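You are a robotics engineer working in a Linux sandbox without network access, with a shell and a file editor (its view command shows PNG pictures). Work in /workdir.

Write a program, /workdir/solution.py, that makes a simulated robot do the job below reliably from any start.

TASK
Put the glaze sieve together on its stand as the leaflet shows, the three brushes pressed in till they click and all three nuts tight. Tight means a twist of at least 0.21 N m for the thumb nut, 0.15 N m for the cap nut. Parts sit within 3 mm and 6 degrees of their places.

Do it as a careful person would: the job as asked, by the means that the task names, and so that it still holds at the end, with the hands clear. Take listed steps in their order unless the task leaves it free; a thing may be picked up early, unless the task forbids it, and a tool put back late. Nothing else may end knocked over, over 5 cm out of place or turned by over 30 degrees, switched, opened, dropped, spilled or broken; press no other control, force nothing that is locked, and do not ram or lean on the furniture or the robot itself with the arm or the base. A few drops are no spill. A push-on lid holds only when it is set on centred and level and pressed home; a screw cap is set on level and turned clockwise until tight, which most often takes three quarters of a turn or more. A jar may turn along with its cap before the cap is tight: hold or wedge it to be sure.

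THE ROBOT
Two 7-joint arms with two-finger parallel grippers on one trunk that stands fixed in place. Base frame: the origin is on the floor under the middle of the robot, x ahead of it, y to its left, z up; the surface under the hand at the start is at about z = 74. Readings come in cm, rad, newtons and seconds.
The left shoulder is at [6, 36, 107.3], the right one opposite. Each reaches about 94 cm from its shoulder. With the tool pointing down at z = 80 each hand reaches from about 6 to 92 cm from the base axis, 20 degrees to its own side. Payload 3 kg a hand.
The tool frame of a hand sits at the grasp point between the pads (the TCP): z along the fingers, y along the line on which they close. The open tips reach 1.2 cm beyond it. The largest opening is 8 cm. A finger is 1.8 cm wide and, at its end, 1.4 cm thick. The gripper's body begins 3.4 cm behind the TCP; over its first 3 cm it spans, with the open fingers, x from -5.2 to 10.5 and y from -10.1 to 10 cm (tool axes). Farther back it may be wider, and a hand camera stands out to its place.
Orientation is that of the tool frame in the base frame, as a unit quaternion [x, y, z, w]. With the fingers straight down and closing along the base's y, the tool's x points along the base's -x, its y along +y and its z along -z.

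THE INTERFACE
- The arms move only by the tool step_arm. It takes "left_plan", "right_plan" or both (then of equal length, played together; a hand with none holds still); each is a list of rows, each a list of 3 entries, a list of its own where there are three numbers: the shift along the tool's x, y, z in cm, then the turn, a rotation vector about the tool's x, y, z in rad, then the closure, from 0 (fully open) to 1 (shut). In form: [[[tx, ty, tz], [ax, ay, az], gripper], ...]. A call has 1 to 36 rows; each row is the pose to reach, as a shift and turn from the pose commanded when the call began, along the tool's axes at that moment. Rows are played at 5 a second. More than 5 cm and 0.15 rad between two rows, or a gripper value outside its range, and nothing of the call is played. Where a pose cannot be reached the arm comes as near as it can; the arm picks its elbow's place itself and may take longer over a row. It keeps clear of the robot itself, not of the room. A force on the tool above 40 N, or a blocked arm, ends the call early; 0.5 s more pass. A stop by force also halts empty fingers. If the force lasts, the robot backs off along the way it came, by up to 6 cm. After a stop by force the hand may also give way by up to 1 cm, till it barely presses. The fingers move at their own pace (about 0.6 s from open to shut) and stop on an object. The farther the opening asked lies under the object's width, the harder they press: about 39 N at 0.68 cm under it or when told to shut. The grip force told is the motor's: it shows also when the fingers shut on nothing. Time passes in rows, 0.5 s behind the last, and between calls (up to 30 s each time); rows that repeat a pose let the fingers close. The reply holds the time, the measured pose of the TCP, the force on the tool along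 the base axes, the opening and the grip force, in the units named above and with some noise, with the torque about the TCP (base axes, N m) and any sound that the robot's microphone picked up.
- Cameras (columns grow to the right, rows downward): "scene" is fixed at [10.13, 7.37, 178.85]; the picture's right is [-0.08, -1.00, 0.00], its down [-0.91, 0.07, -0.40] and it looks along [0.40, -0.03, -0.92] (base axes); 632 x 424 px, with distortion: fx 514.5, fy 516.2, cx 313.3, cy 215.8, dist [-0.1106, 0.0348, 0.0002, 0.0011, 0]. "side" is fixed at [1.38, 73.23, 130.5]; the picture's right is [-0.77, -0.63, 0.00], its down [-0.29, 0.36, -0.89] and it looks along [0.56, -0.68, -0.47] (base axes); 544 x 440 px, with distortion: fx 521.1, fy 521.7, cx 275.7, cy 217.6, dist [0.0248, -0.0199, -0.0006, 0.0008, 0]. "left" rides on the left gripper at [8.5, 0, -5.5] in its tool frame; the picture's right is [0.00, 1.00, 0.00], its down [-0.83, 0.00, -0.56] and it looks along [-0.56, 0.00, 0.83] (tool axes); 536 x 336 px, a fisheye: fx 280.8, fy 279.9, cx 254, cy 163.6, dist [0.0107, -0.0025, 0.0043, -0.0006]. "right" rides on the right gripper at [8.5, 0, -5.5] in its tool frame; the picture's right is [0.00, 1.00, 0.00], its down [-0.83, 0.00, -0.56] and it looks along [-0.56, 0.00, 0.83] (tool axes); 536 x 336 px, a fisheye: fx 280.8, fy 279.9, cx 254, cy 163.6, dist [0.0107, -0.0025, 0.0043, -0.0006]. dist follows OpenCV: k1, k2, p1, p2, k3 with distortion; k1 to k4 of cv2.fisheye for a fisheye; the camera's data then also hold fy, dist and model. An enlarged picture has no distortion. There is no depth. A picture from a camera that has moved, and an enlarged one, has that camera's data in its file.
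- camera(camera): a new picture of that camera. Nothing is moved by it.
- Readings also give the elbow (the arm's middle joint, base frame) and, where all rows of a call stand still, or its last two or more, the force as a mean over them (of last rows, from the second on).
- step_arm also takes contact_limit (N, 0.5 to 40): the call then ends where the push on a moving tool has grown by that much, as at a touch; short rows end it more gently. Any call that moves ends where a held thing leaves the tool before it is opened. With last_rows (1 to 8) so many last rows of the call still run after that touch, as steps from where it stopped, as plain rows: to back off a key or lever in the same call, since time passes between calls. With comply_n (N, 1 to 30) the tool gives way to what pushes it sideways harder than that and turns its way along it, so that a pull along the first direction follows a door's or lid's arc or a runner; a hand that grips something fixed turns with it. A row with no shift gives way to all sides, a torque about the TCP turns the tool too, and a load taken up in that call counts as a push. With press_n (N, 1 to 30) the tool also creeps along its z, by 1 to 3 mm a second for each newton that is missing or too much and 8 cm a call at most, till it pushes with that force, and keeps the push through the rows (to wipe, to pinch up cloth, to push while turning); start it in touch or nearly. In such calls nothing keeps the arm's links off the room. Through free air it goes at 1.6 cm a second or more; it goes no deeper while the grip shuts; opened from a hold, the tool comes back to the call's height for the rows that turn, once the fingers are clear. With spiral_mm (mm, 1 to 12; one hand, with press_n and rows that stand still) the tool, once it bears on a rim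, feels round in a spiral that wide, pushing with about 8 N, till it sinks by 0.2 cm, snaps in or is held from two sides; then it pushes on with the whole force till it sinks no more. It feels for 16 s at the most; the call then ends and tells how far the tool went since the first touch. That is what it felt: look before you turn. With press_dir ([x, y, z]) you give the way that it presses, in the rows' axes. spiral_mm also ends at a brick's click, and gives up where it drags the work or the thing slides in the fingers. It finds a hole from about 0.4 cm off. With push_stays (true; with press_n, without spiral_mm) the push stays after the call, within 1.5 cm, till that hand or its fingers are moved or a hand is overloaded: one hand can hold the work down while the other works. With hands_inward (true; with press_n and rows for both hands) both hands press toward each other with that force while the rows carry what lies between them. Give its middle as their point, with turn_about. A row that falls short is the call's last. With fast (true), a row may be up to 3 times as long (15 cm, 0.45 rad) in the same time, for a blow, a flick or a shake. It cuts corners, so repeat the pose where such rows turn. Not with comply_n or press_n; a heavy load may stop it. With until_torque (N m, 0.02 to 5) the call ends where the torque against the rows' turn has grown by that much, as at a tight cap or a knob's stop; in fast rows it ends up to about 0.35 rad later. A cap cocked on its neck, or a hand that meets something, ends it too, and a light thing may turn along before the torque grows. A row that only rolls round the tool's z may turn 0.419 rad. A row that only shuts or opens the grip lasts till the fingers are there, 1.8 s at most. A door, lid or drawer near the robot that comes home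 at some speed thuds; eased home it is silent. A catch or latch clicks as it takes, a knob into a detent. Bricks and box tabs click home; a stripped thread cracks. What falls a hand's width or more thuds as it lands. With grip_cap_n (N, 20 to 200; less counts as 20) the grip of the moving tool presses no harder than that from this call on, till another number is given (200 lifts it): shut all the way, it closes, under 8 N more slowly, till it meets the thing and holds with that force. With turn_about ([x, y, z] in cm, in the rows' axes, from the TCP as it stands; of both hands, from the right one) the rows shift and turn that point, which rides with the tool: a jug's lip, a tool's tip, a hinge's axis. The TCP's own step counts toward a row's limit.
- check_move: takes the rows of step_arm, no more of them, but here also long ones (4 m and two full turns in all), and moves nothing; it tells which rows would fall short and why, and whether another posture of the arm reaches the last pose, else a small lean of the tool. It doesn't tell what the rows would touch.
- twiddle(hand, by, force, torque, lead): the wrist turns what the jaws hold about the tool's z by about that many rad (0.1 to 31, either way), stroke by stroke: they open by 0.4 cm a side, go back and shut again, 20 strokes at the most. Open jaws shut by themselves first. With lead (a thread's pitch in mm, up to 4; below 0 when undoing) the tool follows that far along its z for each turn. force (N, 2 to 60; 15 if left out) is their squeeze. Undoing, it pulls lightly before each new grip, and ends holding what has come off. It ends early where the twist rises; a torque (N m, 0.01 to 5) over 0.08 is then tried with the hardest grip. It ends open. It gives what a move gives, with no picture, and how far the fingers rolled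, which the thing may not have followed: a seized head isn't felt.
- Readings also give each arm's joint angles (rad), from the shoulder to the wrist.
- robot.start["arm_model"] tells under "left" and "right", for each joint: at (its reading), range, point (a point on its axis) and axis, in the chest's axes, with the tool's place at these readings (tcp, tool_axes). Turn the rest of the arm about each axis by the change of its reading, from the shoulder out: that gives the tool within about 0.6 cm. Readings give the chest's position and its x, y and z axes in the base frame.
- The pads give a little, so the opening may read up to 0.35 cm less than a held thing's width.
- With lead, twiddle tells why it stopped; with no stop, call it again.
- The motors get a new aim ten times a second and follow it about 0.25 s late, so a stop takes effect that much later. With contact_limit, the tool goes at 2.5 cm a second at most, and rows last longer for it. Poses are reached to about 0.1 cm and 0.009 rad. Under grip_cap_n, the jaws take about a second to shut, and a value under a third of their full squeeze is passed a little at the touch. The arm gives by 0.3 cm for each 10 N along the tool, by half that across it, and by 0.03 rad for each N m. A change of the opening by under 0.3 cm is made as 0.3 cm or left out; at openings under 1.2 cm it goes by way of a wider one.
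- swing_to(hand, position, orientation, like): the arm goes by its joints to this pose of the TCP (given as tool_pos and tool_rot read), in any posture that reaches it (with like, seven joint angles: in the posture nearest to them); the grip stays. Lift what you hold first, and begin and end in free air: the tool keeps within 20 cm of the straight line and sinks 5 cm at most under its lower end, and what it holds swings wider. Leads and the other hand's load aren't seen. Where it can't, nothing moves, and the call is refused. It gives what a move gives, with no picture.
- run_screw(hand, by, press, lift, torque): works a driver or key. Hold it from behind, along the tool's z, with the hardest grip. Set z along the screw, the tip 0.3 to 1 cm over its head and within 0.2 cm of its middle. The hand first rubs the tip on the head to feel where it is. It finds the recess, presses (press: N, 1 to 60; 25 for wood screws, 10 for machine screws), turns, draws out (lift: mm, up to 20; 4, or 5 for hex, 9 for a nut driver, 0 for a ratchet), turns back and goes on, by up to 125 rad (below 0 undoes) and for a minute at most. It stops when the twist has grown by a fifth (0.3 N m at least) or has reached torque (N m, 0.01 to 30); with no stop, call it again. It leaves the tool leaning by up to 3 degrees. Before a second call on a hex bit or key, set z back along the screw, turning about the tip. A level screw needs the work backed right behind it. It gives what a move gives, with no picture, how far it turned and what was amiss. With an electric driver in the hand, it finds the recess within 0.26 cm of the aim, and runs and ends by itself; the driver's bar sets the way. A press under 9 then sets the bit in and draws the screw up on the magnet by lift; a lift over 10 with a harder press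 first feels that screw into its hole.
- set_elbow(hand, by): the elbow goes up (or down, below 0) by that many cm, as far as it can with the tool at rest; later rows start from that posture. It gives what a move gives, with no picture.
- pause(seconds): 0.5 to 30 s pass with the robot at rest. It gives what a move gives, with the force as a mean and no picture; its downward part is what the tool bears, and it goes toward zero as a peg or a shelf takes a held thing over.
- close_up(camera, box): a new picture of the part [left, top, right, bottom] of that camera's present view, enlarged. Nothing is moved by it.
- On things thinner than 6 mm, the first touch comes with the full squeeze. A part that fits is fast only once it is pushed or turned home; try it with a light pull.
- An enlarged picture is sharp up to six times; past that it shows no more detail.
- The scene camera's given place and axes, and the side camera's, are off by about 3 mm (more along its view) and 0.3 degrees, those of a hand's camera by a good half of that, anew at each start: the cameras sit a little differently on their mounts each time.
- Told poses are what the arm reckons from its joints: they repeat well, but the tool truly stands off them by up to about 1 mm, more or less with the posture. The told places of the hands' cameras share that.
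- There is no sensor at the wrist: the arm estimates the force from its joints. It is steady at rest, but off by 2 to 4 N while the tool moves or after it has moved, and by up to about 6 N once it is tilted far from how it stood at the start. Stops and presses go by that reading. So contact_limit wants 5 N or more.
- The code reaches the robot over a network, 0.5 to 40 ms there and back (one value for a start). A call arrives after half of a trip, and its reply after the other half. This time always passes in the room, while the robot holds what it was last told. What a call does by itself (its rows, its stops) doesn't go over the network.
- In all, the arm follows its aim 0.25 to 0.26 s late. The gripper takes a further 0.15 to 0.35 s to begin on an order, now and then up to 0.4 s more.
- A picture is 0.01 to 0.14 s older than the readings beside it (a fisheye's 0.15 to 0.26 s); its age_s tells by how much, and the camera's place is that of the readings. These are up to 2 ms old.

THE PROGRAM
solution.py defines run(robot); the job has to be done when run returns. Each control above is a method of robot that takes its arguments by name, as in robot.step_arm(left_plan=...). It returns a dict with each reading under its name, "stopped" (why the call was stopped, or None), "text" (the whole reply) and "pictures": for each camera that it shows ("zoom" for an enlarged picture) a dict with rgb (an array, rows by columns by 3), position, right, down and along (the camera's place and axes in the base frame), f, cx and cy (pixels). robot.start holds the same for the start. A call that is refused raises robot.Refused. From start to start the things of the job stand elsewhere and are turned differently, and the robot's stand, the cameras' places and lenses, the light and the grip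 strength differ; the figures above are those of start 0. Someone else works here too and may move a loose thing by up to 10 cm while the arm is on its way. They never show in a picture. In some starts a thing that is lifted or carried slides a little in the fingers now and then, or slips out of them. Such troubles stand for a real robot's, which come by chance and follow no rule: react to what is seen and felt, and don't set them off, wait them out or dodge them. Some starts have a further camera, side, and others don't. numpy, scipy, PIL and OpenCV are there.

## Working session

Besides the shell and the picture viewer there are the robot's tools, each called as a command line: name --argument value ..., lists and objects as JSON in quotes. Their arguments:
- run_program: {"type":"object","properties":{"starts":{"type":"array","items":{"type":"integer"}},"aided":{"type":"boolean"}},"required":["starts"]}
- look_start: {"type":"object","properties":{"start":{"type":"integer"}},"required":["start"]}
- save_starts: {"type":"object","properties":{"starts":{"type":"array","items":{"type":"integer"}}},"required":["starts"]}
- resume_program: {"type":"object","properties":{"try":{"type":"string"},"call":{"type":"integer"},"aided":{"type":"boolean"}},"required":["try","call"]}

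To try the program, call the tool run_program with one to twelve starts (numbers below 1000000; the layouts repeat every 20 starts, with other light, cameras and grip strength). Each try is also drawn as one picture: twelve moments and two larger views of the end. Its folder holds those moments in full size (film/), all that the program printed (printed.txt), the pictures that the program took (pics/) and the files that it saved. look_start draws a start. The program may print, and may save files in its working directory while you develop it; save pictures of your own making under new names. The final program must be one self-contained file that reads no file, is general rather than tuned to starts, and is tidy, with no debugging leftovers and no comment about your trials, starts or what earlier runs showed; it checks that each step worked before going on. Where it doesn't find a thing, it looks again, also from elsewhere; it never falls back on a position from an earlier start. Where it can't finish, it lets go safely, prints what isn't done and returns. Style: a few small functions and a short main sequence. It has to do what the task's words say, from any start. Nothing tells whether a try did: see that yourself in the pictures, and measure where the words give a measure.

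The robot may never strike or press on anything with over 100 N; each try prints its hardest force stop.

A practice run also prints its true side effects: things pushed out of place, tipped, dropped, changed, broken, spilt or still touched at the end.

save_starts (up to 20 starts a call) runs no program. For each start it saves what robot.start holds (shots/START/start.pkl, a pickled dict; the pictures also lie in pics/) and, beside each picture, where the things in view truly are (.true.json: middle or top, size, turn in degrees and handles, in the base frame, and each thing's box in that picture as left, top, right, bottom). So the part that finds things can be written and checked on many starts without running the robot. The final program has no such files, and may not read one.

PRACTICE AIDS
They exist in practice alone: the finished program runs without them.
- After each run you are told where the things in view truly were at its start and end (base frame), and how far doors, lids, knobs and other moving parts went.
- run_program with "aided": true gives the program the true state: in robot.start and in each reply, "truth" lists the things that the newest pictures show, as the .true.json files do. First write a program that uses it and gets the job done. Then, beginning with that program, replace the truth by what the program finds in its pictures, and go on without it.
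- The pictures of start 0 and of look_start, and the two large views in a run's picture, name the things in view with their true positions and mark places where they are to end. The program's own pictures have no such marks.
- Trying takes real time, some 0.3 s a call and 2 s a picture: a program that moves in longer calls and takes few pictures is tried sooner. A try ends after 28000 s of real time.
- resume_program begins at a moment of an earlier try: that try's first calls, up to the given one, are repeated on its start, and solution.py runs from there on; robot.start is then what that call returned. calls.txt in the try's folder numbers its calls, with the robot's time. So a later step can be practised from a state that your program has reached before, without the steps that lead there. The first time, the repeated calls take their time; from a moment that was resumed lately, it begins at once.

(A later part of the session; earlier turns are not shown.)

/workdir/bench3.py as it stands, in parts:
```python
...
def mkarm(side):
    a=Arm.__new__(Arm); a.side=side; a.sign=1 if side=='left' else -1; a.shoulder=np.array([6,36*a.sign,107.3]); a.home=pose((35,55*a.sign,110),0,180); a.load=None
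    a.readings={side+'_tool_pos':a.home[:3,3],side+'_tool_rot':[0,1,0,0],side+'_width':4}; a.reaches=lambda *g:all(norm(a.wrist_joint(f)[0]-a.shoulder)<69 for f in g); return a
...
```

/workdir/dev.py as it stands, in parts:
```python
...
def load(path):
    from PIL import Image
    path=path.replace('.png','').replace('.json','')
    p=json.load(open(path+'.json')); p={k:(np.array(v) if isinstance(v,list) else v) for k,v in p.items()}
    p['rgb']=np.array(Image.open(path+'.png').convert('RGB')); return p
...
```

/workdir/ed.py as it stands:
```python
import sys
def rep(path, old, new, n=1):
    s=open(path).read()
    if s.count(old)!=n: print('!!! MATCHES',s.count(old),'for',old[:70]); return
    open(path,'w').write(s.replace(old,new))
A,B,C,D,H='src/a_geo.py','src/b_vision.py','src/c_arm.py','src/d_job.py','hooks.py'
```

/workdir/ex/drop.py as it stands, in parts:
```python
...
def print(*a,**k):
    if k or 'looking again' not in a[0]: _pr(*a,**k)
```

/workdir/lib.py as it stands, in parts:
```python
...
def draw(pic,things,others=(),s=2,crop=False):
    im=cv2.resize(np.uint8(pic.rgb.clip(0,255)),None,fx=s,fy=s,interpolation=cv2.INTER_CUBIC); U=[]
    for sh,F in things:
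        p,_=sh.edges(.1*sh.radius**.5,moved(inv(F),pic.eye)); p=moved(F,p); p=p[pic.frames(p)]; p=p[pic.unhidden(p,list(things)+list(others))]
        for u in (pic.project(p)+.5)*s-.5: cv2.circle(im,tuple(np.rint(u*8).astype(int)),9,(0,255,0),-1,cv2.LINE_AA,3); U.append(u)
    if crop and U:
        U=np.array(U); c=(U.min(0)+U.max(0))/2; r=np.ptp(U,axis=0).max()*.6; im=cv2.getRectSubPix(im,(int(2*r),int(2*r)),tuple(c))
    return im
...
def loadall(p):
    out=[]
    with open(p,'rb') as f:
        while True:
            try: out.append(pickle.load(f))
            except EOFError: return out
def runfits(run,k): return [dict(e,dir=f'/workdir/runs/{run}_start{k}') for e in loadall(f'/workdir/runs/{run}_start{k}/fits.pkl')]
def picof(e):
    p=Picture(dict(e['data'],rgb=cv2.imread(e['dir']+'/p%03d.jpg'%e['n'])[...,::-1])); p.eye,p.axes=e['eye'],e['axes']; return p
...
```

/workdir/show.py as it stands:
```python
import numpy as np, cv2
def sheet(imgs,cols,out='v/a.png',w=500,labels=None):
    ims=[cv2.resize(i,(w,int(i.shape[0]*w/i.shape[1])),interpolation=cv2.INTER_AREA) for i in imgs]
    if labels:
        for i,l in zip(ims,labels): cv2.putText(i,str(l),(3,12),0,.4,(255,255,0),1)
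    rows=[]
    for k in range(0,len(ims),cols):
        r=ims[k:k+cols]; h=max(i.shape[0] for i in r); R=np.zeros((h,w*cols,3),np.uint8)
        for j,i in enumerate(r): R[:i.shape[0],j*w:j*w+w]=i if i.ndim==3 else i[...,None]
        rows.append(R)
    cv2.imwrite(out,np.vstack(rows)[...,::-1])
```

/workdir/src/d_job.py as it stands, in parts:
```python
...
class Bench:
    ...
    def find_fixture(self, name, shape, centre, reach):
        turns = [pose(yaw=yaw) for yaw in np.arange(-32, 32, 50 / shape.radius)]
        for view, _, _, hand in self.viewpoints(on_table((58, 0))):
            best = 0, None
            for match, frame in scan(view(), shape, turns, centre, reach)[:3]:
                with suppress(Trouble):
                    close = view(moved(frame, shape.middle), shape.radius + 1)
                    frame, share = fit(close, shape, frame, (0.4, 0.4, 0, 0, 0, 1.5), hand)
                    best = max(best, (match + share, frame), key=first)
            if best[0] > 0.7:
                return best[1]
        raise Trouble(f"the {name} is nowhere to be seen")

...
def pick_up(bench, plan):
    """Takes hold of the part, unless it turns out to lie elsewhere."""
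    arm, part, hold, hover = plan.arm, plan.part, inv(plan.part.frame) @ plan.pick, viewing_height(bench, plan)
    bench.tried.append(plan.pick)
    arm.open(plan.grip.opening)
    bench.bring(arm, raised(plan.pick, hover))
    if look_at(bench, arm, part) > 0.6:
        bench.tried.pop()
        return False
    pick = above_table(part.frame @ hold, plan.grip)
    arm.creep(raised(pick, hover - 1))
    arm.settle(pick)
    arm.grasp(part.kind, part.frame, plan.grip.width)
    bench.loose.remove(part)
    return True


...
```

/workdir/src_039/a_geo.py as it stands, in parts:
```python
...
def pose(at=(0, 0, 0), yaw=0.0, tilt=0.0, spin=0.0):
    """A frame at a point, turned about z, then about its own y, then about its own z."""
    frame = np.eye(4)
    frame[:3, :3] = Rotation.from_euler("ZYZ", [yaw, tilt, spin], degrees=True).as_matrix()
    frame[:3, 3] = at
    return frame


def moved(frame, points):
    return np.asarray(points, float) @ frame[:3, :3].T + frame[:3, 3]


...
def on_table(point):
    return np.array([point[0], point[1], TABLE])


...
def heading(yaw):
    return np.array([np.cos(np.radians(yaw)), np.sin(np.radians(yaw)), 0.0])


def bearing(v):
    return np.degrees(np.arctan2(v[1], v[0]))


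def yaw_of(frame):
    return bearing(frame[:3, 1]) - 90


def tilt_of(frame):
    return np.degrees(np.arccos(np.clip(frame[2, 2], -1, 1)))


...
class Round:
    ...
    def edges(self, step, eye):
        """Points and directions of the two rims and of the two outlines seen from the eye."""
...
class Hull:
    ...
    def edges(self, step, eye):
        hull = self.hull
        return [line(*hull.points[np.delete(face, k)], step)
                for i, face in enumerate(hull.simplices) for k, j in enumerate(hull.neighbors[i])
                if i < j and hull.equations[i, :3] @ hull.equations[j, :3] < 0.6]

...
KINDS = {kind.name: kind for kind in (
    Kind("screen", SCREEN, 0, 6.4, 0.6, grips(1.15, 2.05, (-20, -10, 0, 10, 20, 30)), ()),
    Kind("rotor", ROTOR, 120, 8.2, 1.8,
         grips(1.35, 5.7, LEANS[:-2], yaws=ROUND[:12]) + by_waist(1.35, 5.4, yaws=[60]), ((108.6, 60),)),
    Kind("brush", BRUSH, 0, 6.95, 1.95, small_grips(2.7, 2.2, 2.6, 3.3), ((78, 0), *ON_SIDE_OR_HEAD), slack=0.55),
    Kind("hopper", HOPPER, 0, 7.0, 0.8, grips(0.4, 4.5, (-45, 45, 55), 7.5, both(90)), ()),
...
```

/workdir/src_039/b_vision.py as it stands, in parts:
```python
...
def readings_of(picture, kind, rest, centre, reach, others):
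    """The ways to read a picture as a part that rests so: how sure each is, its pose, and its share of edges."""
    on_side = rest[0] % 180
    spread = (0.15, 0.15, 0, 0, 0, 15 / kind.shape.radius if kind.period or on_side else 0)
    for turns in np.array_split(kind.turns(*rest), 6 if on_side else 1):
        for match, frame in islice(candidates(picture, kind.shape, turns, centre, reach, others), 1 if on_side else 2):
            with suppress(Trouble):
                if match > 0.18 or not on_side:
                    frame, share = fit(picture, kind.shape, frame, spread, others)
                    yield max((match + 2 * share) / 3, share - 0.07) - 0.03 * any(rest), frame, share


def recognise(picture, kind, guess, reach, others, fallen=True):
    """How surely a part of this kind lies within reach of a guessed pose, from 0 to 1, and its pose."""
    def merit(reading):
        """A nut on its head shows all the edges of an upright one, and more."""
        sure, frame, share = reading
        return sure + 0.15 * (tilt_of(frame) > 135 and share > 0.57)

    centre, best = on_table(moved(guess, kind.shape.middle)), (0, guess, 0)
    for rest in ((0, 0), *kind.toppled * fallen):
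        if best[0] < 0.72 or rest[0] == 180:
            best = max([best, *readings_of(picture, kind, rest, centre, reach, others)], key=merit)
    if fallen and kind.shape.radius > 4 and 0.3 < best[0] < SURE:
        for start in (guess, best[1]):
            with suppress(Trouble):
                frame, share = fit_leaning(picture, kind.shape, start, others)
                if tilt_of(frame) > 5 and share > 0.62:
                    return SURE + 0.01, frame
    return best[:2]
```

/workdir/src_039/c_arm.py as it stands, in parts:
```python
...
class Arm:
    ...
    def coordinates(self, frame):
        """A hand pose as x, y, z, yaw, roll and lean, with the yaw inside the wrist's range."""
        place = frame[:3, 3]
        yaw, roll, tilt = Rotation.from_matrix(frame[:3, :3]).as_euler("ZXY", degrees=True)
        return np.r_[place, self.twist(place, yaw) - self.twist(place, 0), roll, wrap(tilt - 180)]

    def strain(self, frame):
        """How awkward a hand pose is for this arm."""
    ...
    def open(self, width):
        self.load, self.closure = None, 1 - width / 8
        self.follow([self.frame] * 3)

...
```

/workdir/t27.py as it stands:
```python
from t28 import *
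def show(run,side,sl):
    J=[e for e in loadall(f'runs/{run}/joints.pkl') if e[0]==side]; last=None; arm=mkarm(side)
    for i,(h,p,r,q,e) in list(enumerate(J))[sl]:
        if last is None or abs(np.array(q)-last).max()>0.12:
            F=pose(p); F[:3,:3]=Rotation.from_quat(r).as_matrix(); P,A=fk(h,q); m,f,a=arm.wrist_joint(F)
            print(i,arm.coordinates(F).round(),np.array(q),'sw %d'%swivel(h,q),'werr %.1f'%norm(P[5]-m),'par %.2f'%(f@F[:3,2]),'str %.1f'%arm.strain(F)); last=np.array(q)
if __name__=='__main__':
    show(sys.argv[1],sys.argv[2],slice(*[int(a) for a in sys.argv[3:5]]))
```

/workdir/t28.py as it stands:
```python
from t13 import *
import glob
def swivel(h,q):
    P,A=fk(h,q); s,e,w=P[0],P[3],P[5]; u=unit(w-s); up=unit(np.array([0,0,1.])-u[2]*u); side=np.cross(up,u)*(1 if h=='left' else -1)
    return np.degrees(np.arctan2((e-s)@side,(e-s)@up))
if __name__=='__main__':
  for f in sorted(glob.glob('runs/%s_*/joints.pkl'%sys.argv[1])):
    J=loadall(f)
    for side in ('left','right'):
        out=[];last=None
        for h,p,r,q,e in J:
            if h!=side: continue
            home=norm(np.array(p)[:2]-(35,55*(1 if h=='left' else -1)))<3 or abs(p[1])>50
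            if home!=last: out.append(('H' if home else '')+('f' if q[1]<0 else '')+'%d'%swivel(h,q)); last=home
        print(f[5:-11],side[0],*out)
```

```bash
cd /workdir && cat > t34.py <<'E'
import pickle,numpy as np
O=sum((pickle.load(open('/tmp/t33_%d.pkl'%i,'rb')) for i in(0,1)),[])
for s in('NUT','CAP','BUSH','BRUSH'):
  for near in(1,0):
    o=sorted([r for r in O if r[2]==s and (r[5]<60)==near],key=lambda r:r[8]-r[10]); print(s,'near' if near else 'far',len(o))
    if s=='NUT': print('   head:',[round(r[10]-r[8],2) for r in o if r[-1]>.5][-5:]); o=[r for r in o if r[-1]<=.5]
    for r in o[:5]: print('  %s p%d t%d %s d%d a%d up %d %.2f head %d %.2f hub %.2f'%(r[0],r[1],r[3],r[4],*r[5:]))
E
python3 t34.py | sed 's/np.float..//g'
```

```text
NUT near 170
   head: [(0.01), (-0.02), (-0.05), (-0.05), (-0.06)]
  035_start213 p127 t-1  d13 a72 up 162 0.54 head 191 0.51 hub 0.46
  035_start211 p85 t0 thumb nut d11 a55 up 159 0.67 head 221 0.57 hub 0.50
  041_start502 p83 t-1  d12 a40 up 155 0.66 head 229 0.55 hub 0.37
  035_start213 p78 t0 thumb nut d10 a68 up 166 0.60 head 197 0.48 hub 0.42
  035_start213 p77 t0 thumb nut d10 a67 up 166 0.61 head 197 0.48 hub 0.32
NUT far 57
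   head: [(0.11), (0.06), (0.06), (0.05), (0.04)]
  038_start206 p85 t0 brass bush d120 a9 up 150 0.64 head 221 0.52 hub 0.42
  035_start205 p75 t0 brass bush d117 a18 up 165 0.74 head 241 0.60 hub 0.40
  035_start218 p115 t0 brass bush d124 a18 up 165 0.76 head 242 0.62 hub 0.43
  040_start405 p63 t-1  d120 a15 up 148 0.74 head 218 0.60 hub 0.43
  037_start205 p75 t0 brass bush d117 a18 up 165 0.76 head 241 0.61 hub 0.44
CAP near 98
  041_start508 p80 t-1  d37 a38 up 136 0.57 head 232 0.37 hub 0.20
  040_start413 p102 t-1  d12 a45 up 136 0.60 head 226 0.38 hub 0.28
  040_start433 p99 t-1  d13 a46 up 138 0.63 head 226 0.41 hub 0.31
  037_start206 p48 t0 cap nut d14 a26 up 124 0.56 head 230 0.33 hub 0.11
  041_start507 p41 t-1  d13 a40 up 134 0.61 head 228 0.37 hub 0.25
CAP far 35
  035_start218 p77 t-1  d126 a20 up 128 0.61 head 236 0.57 hub 0.54
  040_start405 p71 t-1  d125 a23 up 128 0.64 head 235 0.58 hub 0.61
  035_start205 p80 t-1  d129 a31 up 127 0.59 head 234 0.52 hub 0.52
  035_start206 p129 t0 cap nut d121 a13 up 105 0.64 head 208 0.36 hub 0.14
  035_start205 p78 t0 cap nut d111 a3 up 104 0.58 head 232 0.30 hub 0.07
BUSH near 76
  037_start112 p60 t0 brass bush d13 a39 up 194 0.64 head 288 0.36 hub 0.00
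  037_start210 p61 t0 brass bush d13 a37 up 192 0.64 head 293 0.36 hub 0.00
  040_start431 p77 t-1  d13 a46 up 209 0.70 head 278 0.39 hub 0.00
  035_start211 p73 t0 brass bush d12 a53 up 218 0.67 head 279 0.37 hub 0.00
  041_start508 p67 t-1  d12 a46 up 208 0.76 head 278 0.45 hub 0.00
BUSH far 20
  040_start405 p60 t-1  d126 a23 up 186 0.53 head 324 0.55 hub 0.00
  040_start425 p66 t-1  d116 a12 up 168 0.62 head 295 0.60 hub 0.00
  037_start205 p70 t-1  d129 a30 up 198 0.55 head 309 0.51 hub 0.00
  035_start210 p68 t0 brass bush d154 a24 up 196 0.75 head 324 0.50 hub 0.00
  039_start303 p69 t0 brass bush d154 a25 up 197 0.76 head 322 0.51 hub 0.00
BRUSH near 110
  035_start210 p85 t180 sieve brush d16 a0 up 122 0.39 head 178 0.82 hub 0.00
  037_start205 p46 t0 sieve brush d14 a29 up 236 0.67 head 256 0.33 hub 0.00
  041_start501 p57 t-1  d14 a21 up 204 0.87 head 251 0.52 hub 0.00
  041_start507 p93 t-1  d13 a14 up 151 0.81 head 209 0.45 hub 0.00
  035_start205 p100 t0 sieve brush d12 a7 up 137 0.77 head 179 0.39 hub 0.00
BRUSH far 20
  035_start218 p53 t0 sieve brush d122 a15 up 178 0.79 head 227 0.44 hub 0.00
  035_start210 p58 t0 sieve brush d153 a24 up 235 0.77 head 268 0.40 hub 0.00
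  035_start218 p54 t0 sieve brush d130 a24 up 235 0.78 head 266 0.40 hub 0.00
  041_start507 p57 t-1  d112 a10 up 157 0.83 head 241 0.42 hub 0.00
  040_start405 p49 t-1  d118 a12 up 163 0.87 head 239 0.45 hub 0.00
```

```bash
cd /workdir && export OMP_NUM_THREADS=1 && cat > t35.py <<'E'
from lib import *
O=[r for r in pickle.load(open('/tmp/t33_%s.pkl'%sys.argv[1],'rb')) if r[2]=='NUT' and r[6]<60 and r[4] in('','thumb nut')]; out=[]; last=None
for r in O:
    if r[0]!=last: E=runfits(*r[0].split('_start')); last=r[0]
    e=max((e for e in E if e['n']==r[1] and e['shape']=='NUT' and tilt_of(e['out'])<10),key=lambda e:e['share']); p=picof(e)
    R=[max(readings_of(p,KINDS['thumb nut'],rest,on_table(e['out'][:3,3]),1,[]),key=first,default=(0,0,0)) for rest in((0,0),(180,0))]
    out.append((r[0],r[1],r[5],r[6],r[-1],R[0][0],R[0][2],R[1][0],R[1][2]))
pickle.dump(out,open('/tmp/t35_%s.pkl'%sys.argv[1],'wb'))
E
(timeout 560 python3 t35.py 0 & timeout 560 python3 t35.py 1; wait); python3 - <<'E'
import pickle,numpy as np
O=sum((pickle.load(open('/tmp/t35_%d.pkl'%i,'rb')) for i in(0,1)),[])
f=lambda r:'  %s p%d d%d a%d hub %.2f up %.2f %.2f head %.2f %.2f'%r
print('head'); [print(f(r)) for r in sorted([r for r in O if r[4]>.52],key=lambda r:r[7]-r[5])[:9]]
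print('up'); [print(f(r)) for r in sorted([r for r in O if r[4]<=.52],key=lambda r:r[5]-r[7])[:10]]
print('up, from above'); [print(f(r)) for r in sorted([r for r in O if r[4]<=.52 and r[3]<25 and r[2]<60],key=lambda r:r[5]-r[7])[:4]]
E
```

```text
head
  041_start514 p101 d14 a1 hub 0.57 up 0.67 0.60 head 0.56 0.53
  041_start511 p99 d14 a0 hub 0.62 up 0.66 0.59 head 0.57 0.55
  041_start514 p103 d14 a0 hub 0.55 up 0.63 0.53 head 0.53 0.49
  041_start511 p101 d14 a0 hub 0.63 up 0.65 0.56 head 0.58 0.55
  035_start216 p140 d14 a0 hub 0.66 up 0.65 0.57 head 0.61 0.58
  041_start514 p292 d45 a50 hub 0.61 up 0.58 0.58 head 0.59 0.64
  041_start514 p199 d46 a50 hub 0.60 up 0.58 0.58 head 0.60 0.64
  041_start514 p194 d42 a46 hub 0.63 up 0.63 0.64 head 0.65 0.69
  041_start514 p202 d34 a15 hub 0.66 up 0.57 0.57 head 0.60 0.66
up
  040_start405 p63 d120 a15 hub 0.43 up 0.65 0.68 head 0.54 0.58
  040_start413 p58 d13 a24 hub 0.30 up 0.60 0.58 head 0.46 0.46
  041_start511 p80 d112 a8 hub 0.09 up 0.67 0.69 head 0.52 0.51
  038_start206 p83 d120 a10 hub 0.15 up 0.73 0.74 head 0.56 0.55
  035_start213 p87 d115 a14 hub 0.25 up 0.64 0.69 head 0.47 0.50
  037_start216 p283 d33 a10 hub 0.04 up 0.68 0.70 head 0.51 0.48
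  041_start507 p42 d13 a33 hub 0.17 up 0.65 0.64 head 0.48 0.47
  041_start500 p85 d109 a10 hub 0.22 up 0.69 0.73 head 0.52 0.52
  040_start418 p45 d12 a40 hub 0.29 up 0.67 0.66 head 0.50 0.50
  039_start309 p73 d12 a40 hub 0.26 up 0.68 0.68 head 0.51 0.52
up, from above
  040_start413 p58 d13 a24 hub 0.30 up 0.60 0.58 head 0.46 0.46
  037_start216 p283 d33 a10 hub 0.04 up 0.68 0.70 head 0.51 0.48
  037_start216 p132 d33 a10 hub 0.05 up 0.68 0.69 head 0.50 0.47
  039_start304 p49 d14 a8 hub 0.09 up 0.68 0.66 head 0.49 0.45
```

```bash
cd /workdir && export OMP_NUM_THREADS=1 && python3 - <<'E'
from ed import *
rep(B,'''as a part that rests so: how sure each is, its pose, and its share of edges."""''','''as a part that rests so: how sure each is, and its pose."""''')
rep(B,"- 0.03 * any(rest), frame, share","- 0.03 * any(rest), frame")
rep(B,'''        """A nut on its head shows all the edges of an upright one, and more."""
        sure, frame, share = reading
        return sure + 0.15 * (tilt_of(frame) > 135 and share > 0.57)

    centre, best = on_table(moved(guess, kind.shape.middle)), (0, guess, 0)''','''        """A nut on its head shows all the edges of an upright one, and a few faint ones more."""
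        sure, frame = reading
        return sure + (tilt_of(frame) > 135) * (0.15 if tilt_of(guess) > 135 else 0.07)

    centre, best = on_table(moved(guess, kind.shape.middle)), (0, guess)''')
rep(B,"    return best[:2]","    return best")
rep(D,'''        bench.tried.pop()
''','')
E
W=260 ./lg 041 501 'MOUNT tightening the cap' 60 | sed 's/F \[[^]]*\]//; s/right hand out of reach//' | grep -v 'crank_direction\|free_hands' | cut -c1-190 | head -36; python3 t27.py 041_start501 right -62 -1 | tail -22
```

```text
1376 1353 === MOUNT tightening the cap nut call 578
1379 1361 elbow left [35.01, 54.98, 109.74] [-0.98 -0.7 0.34]
1382 1365 elbow left [35.0, 55.0, 109.74] [-0.81 -0.67 0.2 ]
1387 1373 fit find_nut p110 CAP 0.58 [56.14 7.28 91.33] y-75.1 t0.0 d [-0.08 -0.02 -0.07] 
1390 1380 step_arm 594 right {} [40.83, -31.98, 108.21]  w 3.36 [': row 12 (row 12: joint 4 at its end ; short by 0.9 cm and 0.035 rad)']
1395 1389 elbow right [40.82, -31.95, 108.2] [-0.64 -1.22 0.64]
1396 1393 elbow right [34.94, -55.06, 110.01] [-0.95 -0.7 0.32]
1404 1404 fit find_nut p112 CAP 0.60 [56.16 7.27 91.36] y-75.1 t0.0 d [ 0.02 -0.01 0.03] 
1408 1412 step_arm 615 right {} [40.93, -32.07, 108.03]  w 3.36 [': row 12 (row 12: joint 4 at its end ; short by 1.0 cm and 0.052 rad)']
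1412 1421 elbow right [40.88, -32.13, 108.04] [-0.63 -1.2 0.64]
1414 1425 elbow right [34.9, -54.97, 110.01] [-0.94 -0.69 0.31]
1422 1436 fit find_nut p114 CAP 0.61 [56.18 7.28 91.34] y-75.1 t0.0 d [ 0.02 0.01 -0.02] 
1426 1442 step_arm 634 right {} [41.02, -31.72, 107.92]  w 3.36 [': row 12 (row 12: joint 4 at its end ; short by 0.6 cm and 0.035 rad)']
1430 1451 elbow right [41.05, -31.81, 107.87] [-0.58 -1.17 0.62]
1432 1455 elbow right [34.97, -54.95, 110.02] [-0.78 -0.67 0.17]
1448 1489 elbow right [63.05, -3.87, 97.98] [-0.07 0.33 0.56]
1460 1513 elbow left [38.95, 17.11, 98.18] [-0.02 -0.45 0.56]
1462 1517 elbow left [38.98, 17.12, 98.22] [ 0.21 -0.4 0.33]
1493 1575 fit find_nut p116 CAP 0.60 [56.17 7.28 91.32] y-75.1 t0.0 d [-0.01 -0. -0.02] 
1582 1647 twiddle 713 left {'by': 15} [56.21, 7.24, 92.62]  w 3.98 ['fingers rolled: 14.992', 'strokes: 6']
1583 1648 fit find_nut p117 CAP 0.60 [56.21 7.2 91.15] y-75.1 t0.0 d [ 0.05 -0.08 -0.17] 
1664 1705 twiddle 717 left {'by': 15} [56.12, 7.19, 92.45]  w 3.94 ['fingers rolled: 14.992', 'strokes: 6']
1667 1706 fit find_nut p118 CAP 0.67 [56.18 7.14 90.93] y-75.1 t0.0 d [-0.04 -0.06 -0.22] 
1769 1763 twiddle 721 left {'by': 15} [56.25, 7.08, 92.28]  w 4.02 ['fingers rolled: 8.36', 'strokes: 6', 'stopped: the twist at the wrist rose to the torque asked for']
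1770 1764 fit find_nut p119 CAP 0.72 [56.25 7.24 90.83] y-75.1 t0.0 d [ 0.08 0.11 -0.09] 
1770 1764 tighten ok
1775 1774 step_arm 726 right {} [39.23, -37.6, 108.3]  w 3.44 [': row 21 (row 21: joint 5, 6 at its end ; short by 1.5 cm and 0.07 rad)']
1779 1783 elbow right [39.27, -37.6, 108.28] [ 0.62 -0.71 -0.61]
1779 1784 step_arm 731 right {} [39.27, -37.82, 108.22]  w 3.44 [': row 1 (row 1: joint 5, 6 at its end ; short by 1.8 cm and 0.07 rad)']
1779 1785 step_arm 732 right {} [39.32, -37.79, 108.42]  w 3.44 [': row 1 (row 1: joint 5, 6 at its end ; short by 1.6 cm and 0.0 rad)']
1782 1790 SWING right [34.94, -55.05, 109.96]
1789 1801 fit find_nut p121 CAP 0.62 [56.18 7.29 90.76] y-75.1 t0.0 d [-0.07 0.04 -0.07] 
1793 1810 step_arm 747 right {} [40.53, -32.74, 108.15]  w 3.44 [': row 12 (row 12: joint 4 at its end ; short by 1.8 cm and 0.07 rad)']
1796 1818 elbow left [35.2, 55.14, 109.87] [-0.76 -0.66 0.16]
1797 1819 elbow right [40.55, -32.75, 108.14] [-0.71 -1.28 0.68]
1799 1823 elbow right [34.97, -55.05, 109.9] [-0.97 -0.7 0.34]
171 [39. -4. 98. 44.  0.  0.] [ 0.33 -0.13  0.44  2.46  0.08  0.81 -0.06] sw -3 werr 0.5 par 0.88 str 0.1
173 [ 35. -55. 110.   0.   0.  -0.] [-0.34 -0.67 -0.22  2.61 -0.14  1.2  -0.46] sw 10 werr 1.3 par 0.96 str 0.0
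176 [ 60. -26.  98. 190.  -0.  30.] [ 0.29  0.02 -0.11  2.52  0.03  0.08 -3.16] sw 0 werr 17.6 par 1.00 str 4.1
179 [ 40. -28.  98.  13.  -0.  -0.] [ 0.18 -0.47  0.06  2.81  0.04  0.8  -0.02] sw -1 werr 0.3 par 0.96 str 0.6
181 [ 35. -55. 110.  -0.   0.   0.] [-0.24 -0.69 -0.29  2.6  -0.2   1.22 -0.4 ] sw 14 werr 1.5 par 0.96 str 0.0
183 [  51.   -2.   93.   60.   -0. -100.] [-0.07  0.43  0.48  2.51  2.44  1.44 -3.14] sw 11 werr 1.6 par 0.11 str 0.0
184 [  53.    2.   93.   60.   -0. -100.] [-0.03  0.52  0.52  2.37  2.48  1.35 -3.15] sw 14 werr 2.0 par 0.19 str 0.0
187 [  51.   -2.   93.   60.    0. -100.] [-0.09  0.43  0.49  2.52  2.43  1.43 -3.13] sw 11 werr 1.7 par 0.12 str 0.0
188 [ 39. -38. 108.  22.  -0. -38.] [ 0.62 -0.71 -0.61  2.56  2.85 -0.57 -3.33] sw 28 werr 2.3 par 0.82 str 0.0
192 [ 35. -55. 110.   0.   0.   0.] [-0.2  -0.7  -0.33  2.61 -0.22  1.22 -0.38] sw 16 werr 1.7 par 0.96 str 0.0
193 [ 41. -33. 108.  28.  -0. -48.] [-0.81 -1.37  0.74  3.03  1.57  1.23 -1.43] sw -60 werr 13.0 par 0.70 str 0.0
195 [ 35. -55. 110.   0.   0.  -0.] [-1.45 -0.89  0.71  2.58  0.55  1.36 -1.09] sw -41 werr 4.2 par 0.96 str 0.0
196 [ 35. -55. 110.   0.   0.  -0.] [-0.97 -0.7   0.34  2.61  0.23  1.21 -0.79] sw -16 werr 1.6 par 0.96 str 0.0
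198 [ 61.  -7.  98. 198.   0.  28.] [-0.24  0.28  0.7   2.2  -0.77  0.32 -2.37] sw 10 werr 0.6 par 0.99 str 0.9
199 [ 63.  -4.  98. 209.  -0.  30.] [-0.27  0.39  0.76  2.12 -0.76  0.28 -2.59] sw 15 werr 4.8 par 0.99 str 1.1
200 [ 63.  -4.  98. 209.  -0.  30.] [-0.1   0.33  0.58  2.14 -0.59  0.23 -2.7 ] sw 10 werr 3.7 par 0.99 str 1.1
202 [39. -4. 98. 44. -0.  0.] [ 0.3  -0.14  0.47  2.47  0.08  0.8  -0.07] sw -3 werr 0.6 par 0.88 str 0.1
204 [ 35. -55. 110.   0.   0.   0.] [-0.36 -0.68 -0.2   2.61 -0.13  1.2  -0.46] sw 9 werr 1.0 par 0.96 str 0.0
207 [ 60. -26.  98. 190.  -0.  30.] [ 0.27  0.02 -0.09  2.52  0.04  0.07 -3.17] sw 0 werr 17.6 par 1.00 str 4.1
210 [ 40. -28.  98.  13.   0.   0.] [ 0.17 -0.47  0.07  2.8   0.05  0.81 -0.03] sw -1 werr 0.2 par 0.95 str 0.5
212 [ 35. -55. 110.  -0.  -0.  -0.] [-0.26 -0.69 -0.28  2.61 -0.19  1.21 -0.4 ] sw 13 werr 1.5 par 0.96 str 0.0
214 [ 41. -33. 108.  28.   0. -48.] [-0.8  -1.36  0.74  3.03  1.57  1.22 -1.43] sw -59 werr 13.0 par 0.70 str 0.0
```

```bash
cd /workdir && export OMP_NUM_THREADS=1 && cat t28.py t13.py | head -40; python3 - <<'E'
import pickle
s=pickle.load(open('shots/0/start.pkl','rb')) if __import__('os').path.exists('shots/0/start.pkl') else pickle.load(open(__import__('glob').glob('shots/*/start.pkl')[0],'rb'))
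m=s['arm_model']['right']; print([j['range'] for j in m['joints']] if 'joints' in m else m)
E
grep -n 'TROUBLE' -B6 runs/041_start508/log.txt | cut -c1-220 | head -20
```

```text
from t13 import *
import glob
def swivel(h,q):
    P,A=fk(h,q); s,e,w=P[0],P[3],P[5]; u=unit(w-s); up=unit(np.array([0,0,1.])-u[2]*u); side=np.cross(up,u)*(1 if h=='left' else -1)
    return np.degrees(np.arctan2((e-s)@side,(e-s)@up))
if __name__=='__main__':
  for f in sorted(glob.glob('runs/%s_*/joints.pkl'%sys.argv[1])):
    J=loadall(f)
    for side in ('left','right'):
        out=[];last=None
        for h,p,r,q,e in J:
            if h!=side: continue
            home=norm(np.array(p)[:2]-(35,55*(1 if h=='left' else -1)))<3 or abs(p[1])>50
            if home!=last: out.append(('H' if home else '')+('f' if q[1]<0 else '')+'%d'%swivel(h,q)); last=home
        print(f[5:-11],side[0],*out)
from bench3 import *
M=pickle.load(open('/workdir/shots/0/start.pkl','rb'))['arm_model']
def fk(side,q):
    m=M[side]; T=np.eye(4); P=[];A=[]
    for a,p,q0,qi in zip(m['axis'],m['point'],m['at'],q):
        P.append(moved(T,p)+(0,0,107.3)); A.append(T[:3,:3]@a)
        R=np.eye(4); R[:3,:3]=Rotation.from_rotvec(np.array(a)*(qi-q0)).as_matrix(); T=T@pose(p)@R@inv(pose(p))
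    return P,A
if __name__=='__main__':
  arm=mkarm('right')
  for h,p,r,q,e in loadall('runs/031_start103/joints.pkl')[-42:]:
    F=pose(p); F[:3,:3]=Rotation.from_quat(r).as_matrix(); P,A=fk(h,q); m,f,a=arm.wrist_joint(F)
    if P[5][2]<97: print(np.array(p),'wrist',P[5],m,'axle',A[5],a,'fore',A[4],f)
{'at': [0.26704, 0.27995, 0.07784, 1.75266, -0.02443, 1.11003, 0.35081], 'range': [[-2.86234, 2.86234], [-1.72788, 1.72788], [-2.86234, 2.86234], [0.10472, 3.03687], [-2.86234, 2.86234], [-0.57596, 3.12414], [-3.64774, 2.07694]], 'point': [[6.0, -36.0, 0.0], [6.0, -36.0, 0.0], [14.42, -33.7, 30.37], [21.88, -30.99, 28.1], [57.67, -18.04, 18.4], [57.67, -18.04, 18.4], [65.92, -15.0, 7.7]], 'axis': [[0.0, 0.0, 1.0], [-0.2639, 0.9646, 0.0], [0.2665, 0.0729, 0.9611], [-0.3352, 0.9419, 0.0215], [0.8406, 0.3092, -0.4448], [-0.3455, 0.9384, -0.0004], [0.0, -0.0004, -1.0]], 'slides': [False, False, False, False, False, False, False], 'tcp': [65.92, -15.0, -2.3], 'tool_axes': [[-1.0, -0.0019, 0.0], [-0.0019, 1.0, -0.0004], [0.0, -0.0004, -1.0]]}
```

```bash
cd /workdir && export OMP_NUM_THREADS=1 && grep -n 'free_hands' -B8 runs/041_start508/log.txt | sed 's/  */ /g' | cut -c1-240 | head -10; cat > t36.py <<'E'
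from t28 import *
R=[]; arms={s:mkarm(s) for s in('left','right')}
for f in sorted(glob.glob('runs/039_*/joints.pkl')+glob.glob('runs/04*/joints.pkl')):
    last={}
    for h,p,r,q,e in loadall(f):
        if h in last and abs(np.array(q)-last[h]).max()<.1: continue
        last[h]=np.array(q); F=pose(p); F[:3,:3]=Rotation.from_quat(r).as_matrix(); a=arms[h]
        if q[5]<0.0:
            way=moved(F,(0,0,-20.7))-a.shoulder; out=np.degrees(np.arcsin(F[:3,2]@heading(bearing(way)))); side=np.degrees(np.arcsin(F[:3,2]@heading(bearing(way)+90)))
            R.append((q[5],f[5:-11],h,a.coordinates(F).round(),'q5 %.2f d %d out %d side %d str %.1f'%(q[4],norm(way[:2]),out,side,a.strain(F))))
seen=set()
for r in sorted(R,key=first):
    k=(r[2],tuple((r[3][[0,1,3,5]]/8).round()))
    if k not in seen: print('%.2f'%r[0],*r[1:])
    seen.add(k)
E
python3 t36.py | head -32
```

```text
181- 680 486 set_in ok
182- 684 489 fit is_seated p070 BUSH 0.88 [60.69 13.28 86.99] y-2.0 t0.3 d [-0.04 0.09 -0.01] 
183- 684 489 fit is_seated p070 BUSH 0.89 [60.69 13.27 86.99] y-2.0 t0.3 d [-0.04 0.09 -0.05] 
184- 684 489 leave_seated ok
185- 684 489 === MOUNT pressing the bush in call 320
186- 689 501 elbow right [34.91, -54.89, 110.27] [-0.46 -0.67 -0.11]
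187- 701 515 step_arm 330 left {'contact_limit': 32} [60.79, 13.16, 90.49] F [-6.6, 5.0, 31.2] w 2.18 []
188- 703 516 step_arm 332 left {} [60.73, 13.18, 90.47] F [0.8, -0.2, 0.9] w 2.17 ['stopped in row 1 (left hand): the force on the tool passed its limit at 40 N (the readings are from after the stop); the commanded pose is now the mea']
189: 707 523 free_hands ok
--
-0.57 039_start300 left [ 38.   9.  78. -30.  -0. -26.] q5 0.01 d 32 out 25 side 5 str 0.2
-0.57 039_start300 right [ 52.  -2.  91.  74.  -0. -28.] q5 2.57 d 49 out 19 side 19 str 0.0
-0.57 041_start500 left [ 38.   9.  79. -40.   0. -27.] q5 0.01 d 32 out 26 side 0 str 0.1
-0.57 039_start301 right [ 39. -38. 108.  23.  -0. -38.] q5 2.85 d 22 out 28 side 22 str 0.0
-0.57 039_start300 right [ 51.  -1.  93.  73.  -0. -27.] q5 2.83 d 49 out 19 side 17 str 0.0
-0.57 039_start300 right [ 42. -32.  95.  33.  -1. -13.] q5 2.86 d 32 out 11 side 5 str 0.2
-0.55 039_start300 right [ 38.   9.  89.  30.   0. -27.] q5 2.05 d 46 out 23 side -12 str 0.5
-0.53 039_start300 left [ 35.  28.  77. -20.   0. -10.] q5 1.03 d 26 out 10 side 0 str 0.1
-0.48 041_start500 left [ 35.  27.  77. -20.  -0. -10.] q5 0.95 d 26 out 9 side 0 str 0.1
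-0.44 039_start301 left [ 47.  17.  76. -30.   0. -20.] q5 0.69 d 37 out 19 side -2 str 0.1
-0.43 039_start315 left [ 40.   5.  76. -40.   0. -20.] q5 0.76 d 38 out 19 side 1 str 0.1
-0.38 041_start501 left [ 47.  17.  76. -20.   0. -20.] q5 0.11 d 37 out 20 side 1 str 0.1
-0.23 039_start302 right [ 45.   5.  76.  20.  -0. -27.] q5 -0.62 d 48 out 23 side -13 str 0.3
-0.22 040_start431 left [ 51.  12.  77. -40.  -0. -20.] q5 0.45 d 43 out 19 side -4 str 0.1
-0.20 040_start405 left [ 48.  26.  76. -60.   0. -20.] q5 1.13 d 38 out 11 side -16 str 0.0
-0.19 040_start436 right [ 34. -23.  81.  26.  -0. -10.] q5 0.88 d 27 out 9 side 0 str 0.1
-0.18 041_start500 left [ 38.   9.  82.   0.   0. -27.] q5 2.48 d 35 out 16 side 20 str 0.4
-0.17 039_start319 right [ 43.   1.  78.  48.   0. -20.] q5 -0.29 d 45 out 19 side 1 str 0.1
-0.17 041_start502 right [ 54.   2.  85.  12.  -0. -36.] q5 -0.29 d 50 out 29 side -18 str 0.3
-0.16 041_start514 right [ 33. -28.  78.  81.   0. -10.] q5 1.47 d 26 out 3 side 9 str 1.4
-0.16 040_start411 left [ 51.  12.  80. -21.  -0. -20.] q5 0.70 d 43 out 19 side 2 str 0.2
-0.13 041_start507 left [ 40.  20.  83.   0.   0. -20.] q5 2.35 d 31 out 16 side 10 str 0.3
-0.12 039_start314 right [ 33. -28.  80.  70.   0. -10.] q5 0.99 d 25 out 5 side 8 str 1.2
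-0.11 039_start315 right [ 36. -30.  75. -66.   0.   0.] q5 -0.09 d 30 out 0 side 0 str 2.4
-0.09 039_start315 right [ 26. -10.  79.  30.  -0. -10.] q5 -1.84 d 29 out 9 side -4 str 0.9
-0.08 039_start309 right [ 43. -12.  79.  80.  -1. -20.] q5 -0.24 d 39 out 11 side 15 str 0.0
-0.07 040_start410 right [ 42.  -9.  76.  61.  -0. -10.] q5 0.43 d 41 out 9 side 4 str 0.0
-0.04 039_start319 right [ 36. -11.  76. 100.  -0. -10.] q5 0.40 d 37 out 4 side 8 str 0.1
-0.04 040_start416 right [ 48. -20.  76.  40.  -0. -10.] q5 0.48 d 42 out 9 side 3 str 0.0
-0.04 041_start518 right [ 54.   1.  76.  30.  -0. -20.] q5 0.18 d 53 out 19 side -3 str 0.2
-0.04 041_start503 right [ 32. -15.  75.  21.   0.  -0.] q5 -0.57 d 32 out 0 side 0 str 1.1
-0.04 040_start411 right [ 53.  -2.  76.  60.   0. -20.] q5 0.13 d 52 out 17 side 8 str 0.0
```

```bash
cd /workdir && W=170 ./lg 041 505 'MOUNT crank' 75 | grep -v 'look_at\|pick_up\|elbow\|fit aim' | sed 's/F \[[^]]*\]//' | head -52; W=170 ./lg 041 507 'MOUNT rotor' 26 | grep -v 'look_at\|pick_up\|elbow'
```

```text
1162 1058 === MOUNT crank call 492
1175 1080 read_rotor [66.66 12.38 82.2 ] y52.5 t0.0
1176 1080 in_reach plan_to_seat 7 crank 1.8 left [ 49. 2. 75. -19. 0. 0.] [ 67. 12. 91. -37. 0. 0.]
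1183 1090 recognise p098 crank r2 0.69 [48.6 2.55 74. ] y-19.0 t0.0
1193 1105 fit find_seat p099 SQUARE 0.53 [66.67 12.42 82.2 ] y55.0 t0.0 d [0.01 0.04 0. ] 
1193 1105 aim goal [ 67.09 12.09 91.13 -34.28 -0.13 0.53] held [0.53 0.04 1.43]
1196 1107 fit find_seat p100 SQUARE 0.52 [66.55 12.45 82.2 ] y57.6 t0.0 d [-0.11 0.03 0. ] 
1196 1107 aim goal [ 67. 12.16 91.16 -31.73 0.3 0.33] held [ 0.52 -0. 1.46]
1199 1110 step_arm 524 left {'cl': 10} [67.07, 12.17, 93.29]  w 2.13 ["row 8 (left hand): CONTACT
1202 1112 fit find_seat p101 SQUARE 0.63 [66.42 12.26 82.2 ] y58.0 t0.0 d [-0.13 -0.19 0. ] 
1202 1112 aim goal [ 66.87 11.98 91.12 -31.48 0.13 -0.3 ] held [ 0.53 -0. 1.42]
1205 1114 fit find_seat p102 SQUARE 0.62 [66.44 12.21 82.2 ] y62.3 t0.0 d [ 0.02 -0.05 0. ] 
1205 1114 aim goal [ 66.92 11.94 91.13 -27.27 -0.04 -0.21] held [0.55 0.02 1.43]
1209 1119 step_arm 534 left {'cl': 10} [66.99, 11.96, 93.28]  w 2.13 ["row 7 (left hand): CONTACT
1214 1122 step_arm 535 left {'press_n': 9} [67.14, 11.89, 92.03]  w 2.13 ['the left tool went since the first touch: [0.13, -0.03, -1.26]', 'row 10 (lef
1218 1125 fit find_seat p103 SQUARE 0.66 [66.51 12.18 82.2 ] y64.3 t0.0 d [ 0.06 -0.03 0. ] 
1218 1125 aim goal [ 67.02 11.92 91.12 -25.22 0.03 0.41] held [0.57 0.02 1.42]
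1220 1127 fit find_seat p104 SQUARE 0.62 [66.4 12.22 82.2 ] y66.6 t0.0 d [-0.1 0.05 0. ] 
1220 1127 aim goal [ 66.91 11.98 91.12 -22.87 -0.21 0.07] held [0.56 0.03 1.42]
1223 1131 step_arm 544 left {'cl': 10} [66.95, 11.95, 93.27]  w 2.13 ["row 7 (left hand): CONTACT
1234 1136 step_arm 545 left {'press_n': 9} [67.16, 12.19, 92.05]  w 2.13 ['the left tool went since the first touch: [0.23, 0.23, -1.22]', 'row 10 (lef
1236 1138 set_in TROUBLE the crank does not go in
1243 1147 step_arm 550 left {'cl': 7} [51.62, -7.13, 75.34]  w 2.13 []
1247 1152 recognise p105 crank r2 0.67 [51.1 -6.9 74. ] y-23.2 t0.0
1247 1152 stand_down ok
1252 1164 free_hands ok
1278 1184 read_rotor [66.77 12.17 82.2 ] y63.3 t0.0
1280 1184 in_reach plan_to_seat 7 crank 2.0 left [ 52. -7. 75. -23. 0. 0.] [ 67. 12. 91. -27. 0. 0.]
1285 1193 recognise p116 crank r2 0.66 [51.11 -6.91 74. ] y-23.2 t0.0
1299 1208 fit find_seat p117 SQUARE 0.77 [66.67 12.15 82.2 ] y62.8 t0.0 d [-0.1 -0.03 0. ] 
1299 1208 aim goal [ 67.18 11.83 91.1 -27.33 -0.14 -0.4 ] held [0.61 0.05 1.4 ]
1301 1210 fit find_seat p118 SQUARE 0.74 [66.68 12.14 82.2 ] y62.7 t0.0 d [ 0. -0.01 0. ] 
1301 1210 aim goal [ 67.17 11.88 91.19 -27.21 -0.25 -4.2 ] held [0.66 0.01 1.44]
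1305 1215 step_arm 596 left {'cl': 10} [67.2, 11.84, 91.93]  w 2.13 ["row 16 (left hand): CONTACT
1310 1218 fit find_seat p119 SQUARE 0.73 [66.73 12.1 82.2 ] y61.4 t0.0 d [ 0.06 -0.04 0. ] 
1310 1218 aim goal [ 67.31 11.79 91.08 -28.47 -0.22 -5.15] held [0.78 0.01 1.32]
1313 1220 fit find_seat p120 SQUARE 0.78 [66.7 12.11 82.2 ] y61.5 t0.0 d [-0.03 0. 0. ] 
1313 1220 aim goal [ 67.32 11.75 91.06 -28.38 -0.22 -4.74] held [0.82 0.02 1.29]
1321 1228 step_arm 607 left {'cl': 10} [67.35, 11.73, 90.89]  w 2.13 []
1323 1228 set_in ok
1337 1233 turn_to_helper ok
1341 1238 fit is_seated p121 CRANK 0.68 [66.85 12.09 89.49] y-120.4 t4.0 d [ 0.15 -0.02 -0.21] 
1342 1238 fit is_seated p121 CRANK 0.67 [66.86 12.1 89.51] y-120.4 t4.1 d [ 0.15 -0.01 -0.24] 
1342 1238 leave_seated ok
1342 1238 === MOUNT cap nut call 614
1345 1245 in_reach plan_to_seat 110 cap nut 7.2 right [ 82. -8. 76. 50. 0. -35.] [ 67. 12. 93. 80. 0. -35.]
1352 1258 recognise p122 cap nut r2 0.73 [82.26 -8.26 74. ] y0.0 t0.0
1365 1273 fit find_seat p123 SQUARE 0.77 [66.8 11.92 82.2 ] y-27.4 t0.0 d [ 0.1 -0.19 0. ] 
1365 1273 aim goal [ 66.81 11.93 93.32 80.43 0.35 -34.4 ] held [ 1.1 -0. 1.57]
1368 1275 fit find_seat p124 SQUARE 0.82 [66.77 11.86 82.2 ] y-25.0 t0.0 d [-0.03 -0.06 0. ] 
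1368 1275 aim goal [ 66.76 11.83 93.34 80.06 0.24 -34.49] held [ 1.07 -0.02 1.62]
1373 1279 step_arm 638 right {'cl': 10} [66.77, 11.83, 93.83]  w 2.45 ["row 8 (right hand): CONTACT
 386 188 === MOUNT rotor call 138
 407 202 in_reach plan_to_seat 150 rotor 0.9 right [ 43. -11. 81. 95. 0. 0.] [51. 12. 89. 69. 0. 0.]
 418 214 recognise p050 rotor r2 0.67 [ 42.94 -11.05 74. ] y84.9 t0.0
 432 228 fit aim p051 ROTOR 0.39 [50.66 12.14 85.35] y58.0 t1.0 d [-0.01 -0.15 -0.31] 
 432 228 aim TROUBLE the rotor has shifted in the fingers
 432 228 set_in TROUBLE the rotor has shifted in the fingers
 443 237 step_arm 161 right {'cl': 7} [36.35, -11.52, 82.37] F [0.1, -1.1, 2.0] w 1.29 ["row 3 (right hand): CONTACT
 450 242 recognise p052 rotor r2 0.68 [ 36.34 -11.54 74. ] y65.4 t0.0
 450 242 stand_down ok
 454 251 free_hands ok
 545 251 in_reach plan_to_seat 150 rotor 1.0 right [ 36. -11. 81. 96. 0. 0.] [51. 12. 89. 89. 0. 0.]
 553 294 recognise p081 rotor r2 0.69 [ 36.37 -11.54 74. ] y65.6 t0.0
 568 310 fit aim p082 ROTOR 0.69 [50.78 12.42 85.54] y59.1 t0.6 d [ 0.1 0.04 -0.1 ] 
 568 310 fit find_seat p082 SCREEN 0.75 [50.66 12.3 80.4 ] y-20.6 t0.0 d [-0.01 -0.04 0. ] 
 568 310 aim goal [50.66 12.29 89.07 89.06 0.4 0.45] held [-0.07 -0.05 6.87]
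 571 312 fit aim p083 ROTOR 0.70 [50.6 12.24 84.74] y59.1 t0.5 d [ 0. -0.02 0. ] 
 571 312 fit find_seat p083 SCREEN 0.76 [50.66 12.3 80.4 ] y-20.6 t0.0 d [ 0. -0.01 0. ] 
 571 312 aim goal [50.65 12.31 89.07 89.01 0.1 0.39] held [-0.04 -0.02 6.87]
 576 317 step_arm 221 right {'cl': 10} [50.65, 12.29, 89.03] F [-0.5, -1.7, 4.5] w 1.37 []
```

```bash
cd /workdir && export OMP_NUM_THREADS=1 && python3 - <<'E'
from lib import *
E=runfits('041','505')
for n in sorted({e['n'] for e in E if e['who']=='read_rotor'}):
    print(n,[(e['shape'][:2],round(yaw_of(e['frame'])%360),round(yaw_of(e['out'])%360,1),round(e['share'],2)) for e in E if e['n']==n].__repr__().replace('np.float64',''))
ims=[];lab=[]
for k,n in(('505',96),('505',97),('505',99),('507',51)):
    es=[e for e in runfits('041',k) if e['n']==n]; best={}
    for e in es:
        if e['shape'] not in best or e['share']>best[e['shape']]['share']: best[e['shape']]=e
    ims.append(draw(picof(es[0]),[(globals()[e['shape']],e['out']) for e in best.values()],s=1)); lab.append(str(n))
sheet(ims,2,'v/a.png',520,lab)
E
```

```text
96 [('SQ', 62, (58.9), (0.6)), ('SQ', 72, (66.7), (0.6)), ('SQ', 82, (82.1), (0.59)), ('SQ', 92, (94.8), (0.6)), ('SQ', 102, (99.9), (0.59)), ('SQ', 112, (109.5), (0.55)), ('SQ', 122, (123.2), (0.55)), ('SQ', 132, (132.6), (0.6)), ('SQ', 142, (142.6), (0.63))]
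97 [('RO', 143, (142.8), (0.41)), ('RO', 233, (232.9), (0.44)), ('RO', 323, (322.5), (0.43)), ('RO', 53, (52.5), (0.51))]
114 [('SQ', 53, (60.8), (0.85)), ('SQ', 63, (62.4), (0.88)), ('SQ', 73, (64.1), (0.85)), ('SQ', 83, (82.0), (0.58)), ('SQ', 93, (89.0), (0.57)), ('SQ', 103, (102.4), (0.6)), ('SQ', 113, (111.2), (0.54)), ('SQ', 123, (125.2), (0.6)), ('SQ', 133, (132.5), (0.61))]
115 [('RO', 62, (63.3), (0.73)), ('RO', 152, (153.5), (0.55)), ('RO', 242, (242.7), (0.5)), ('RO', 332, (332.1), (0.52))]
```

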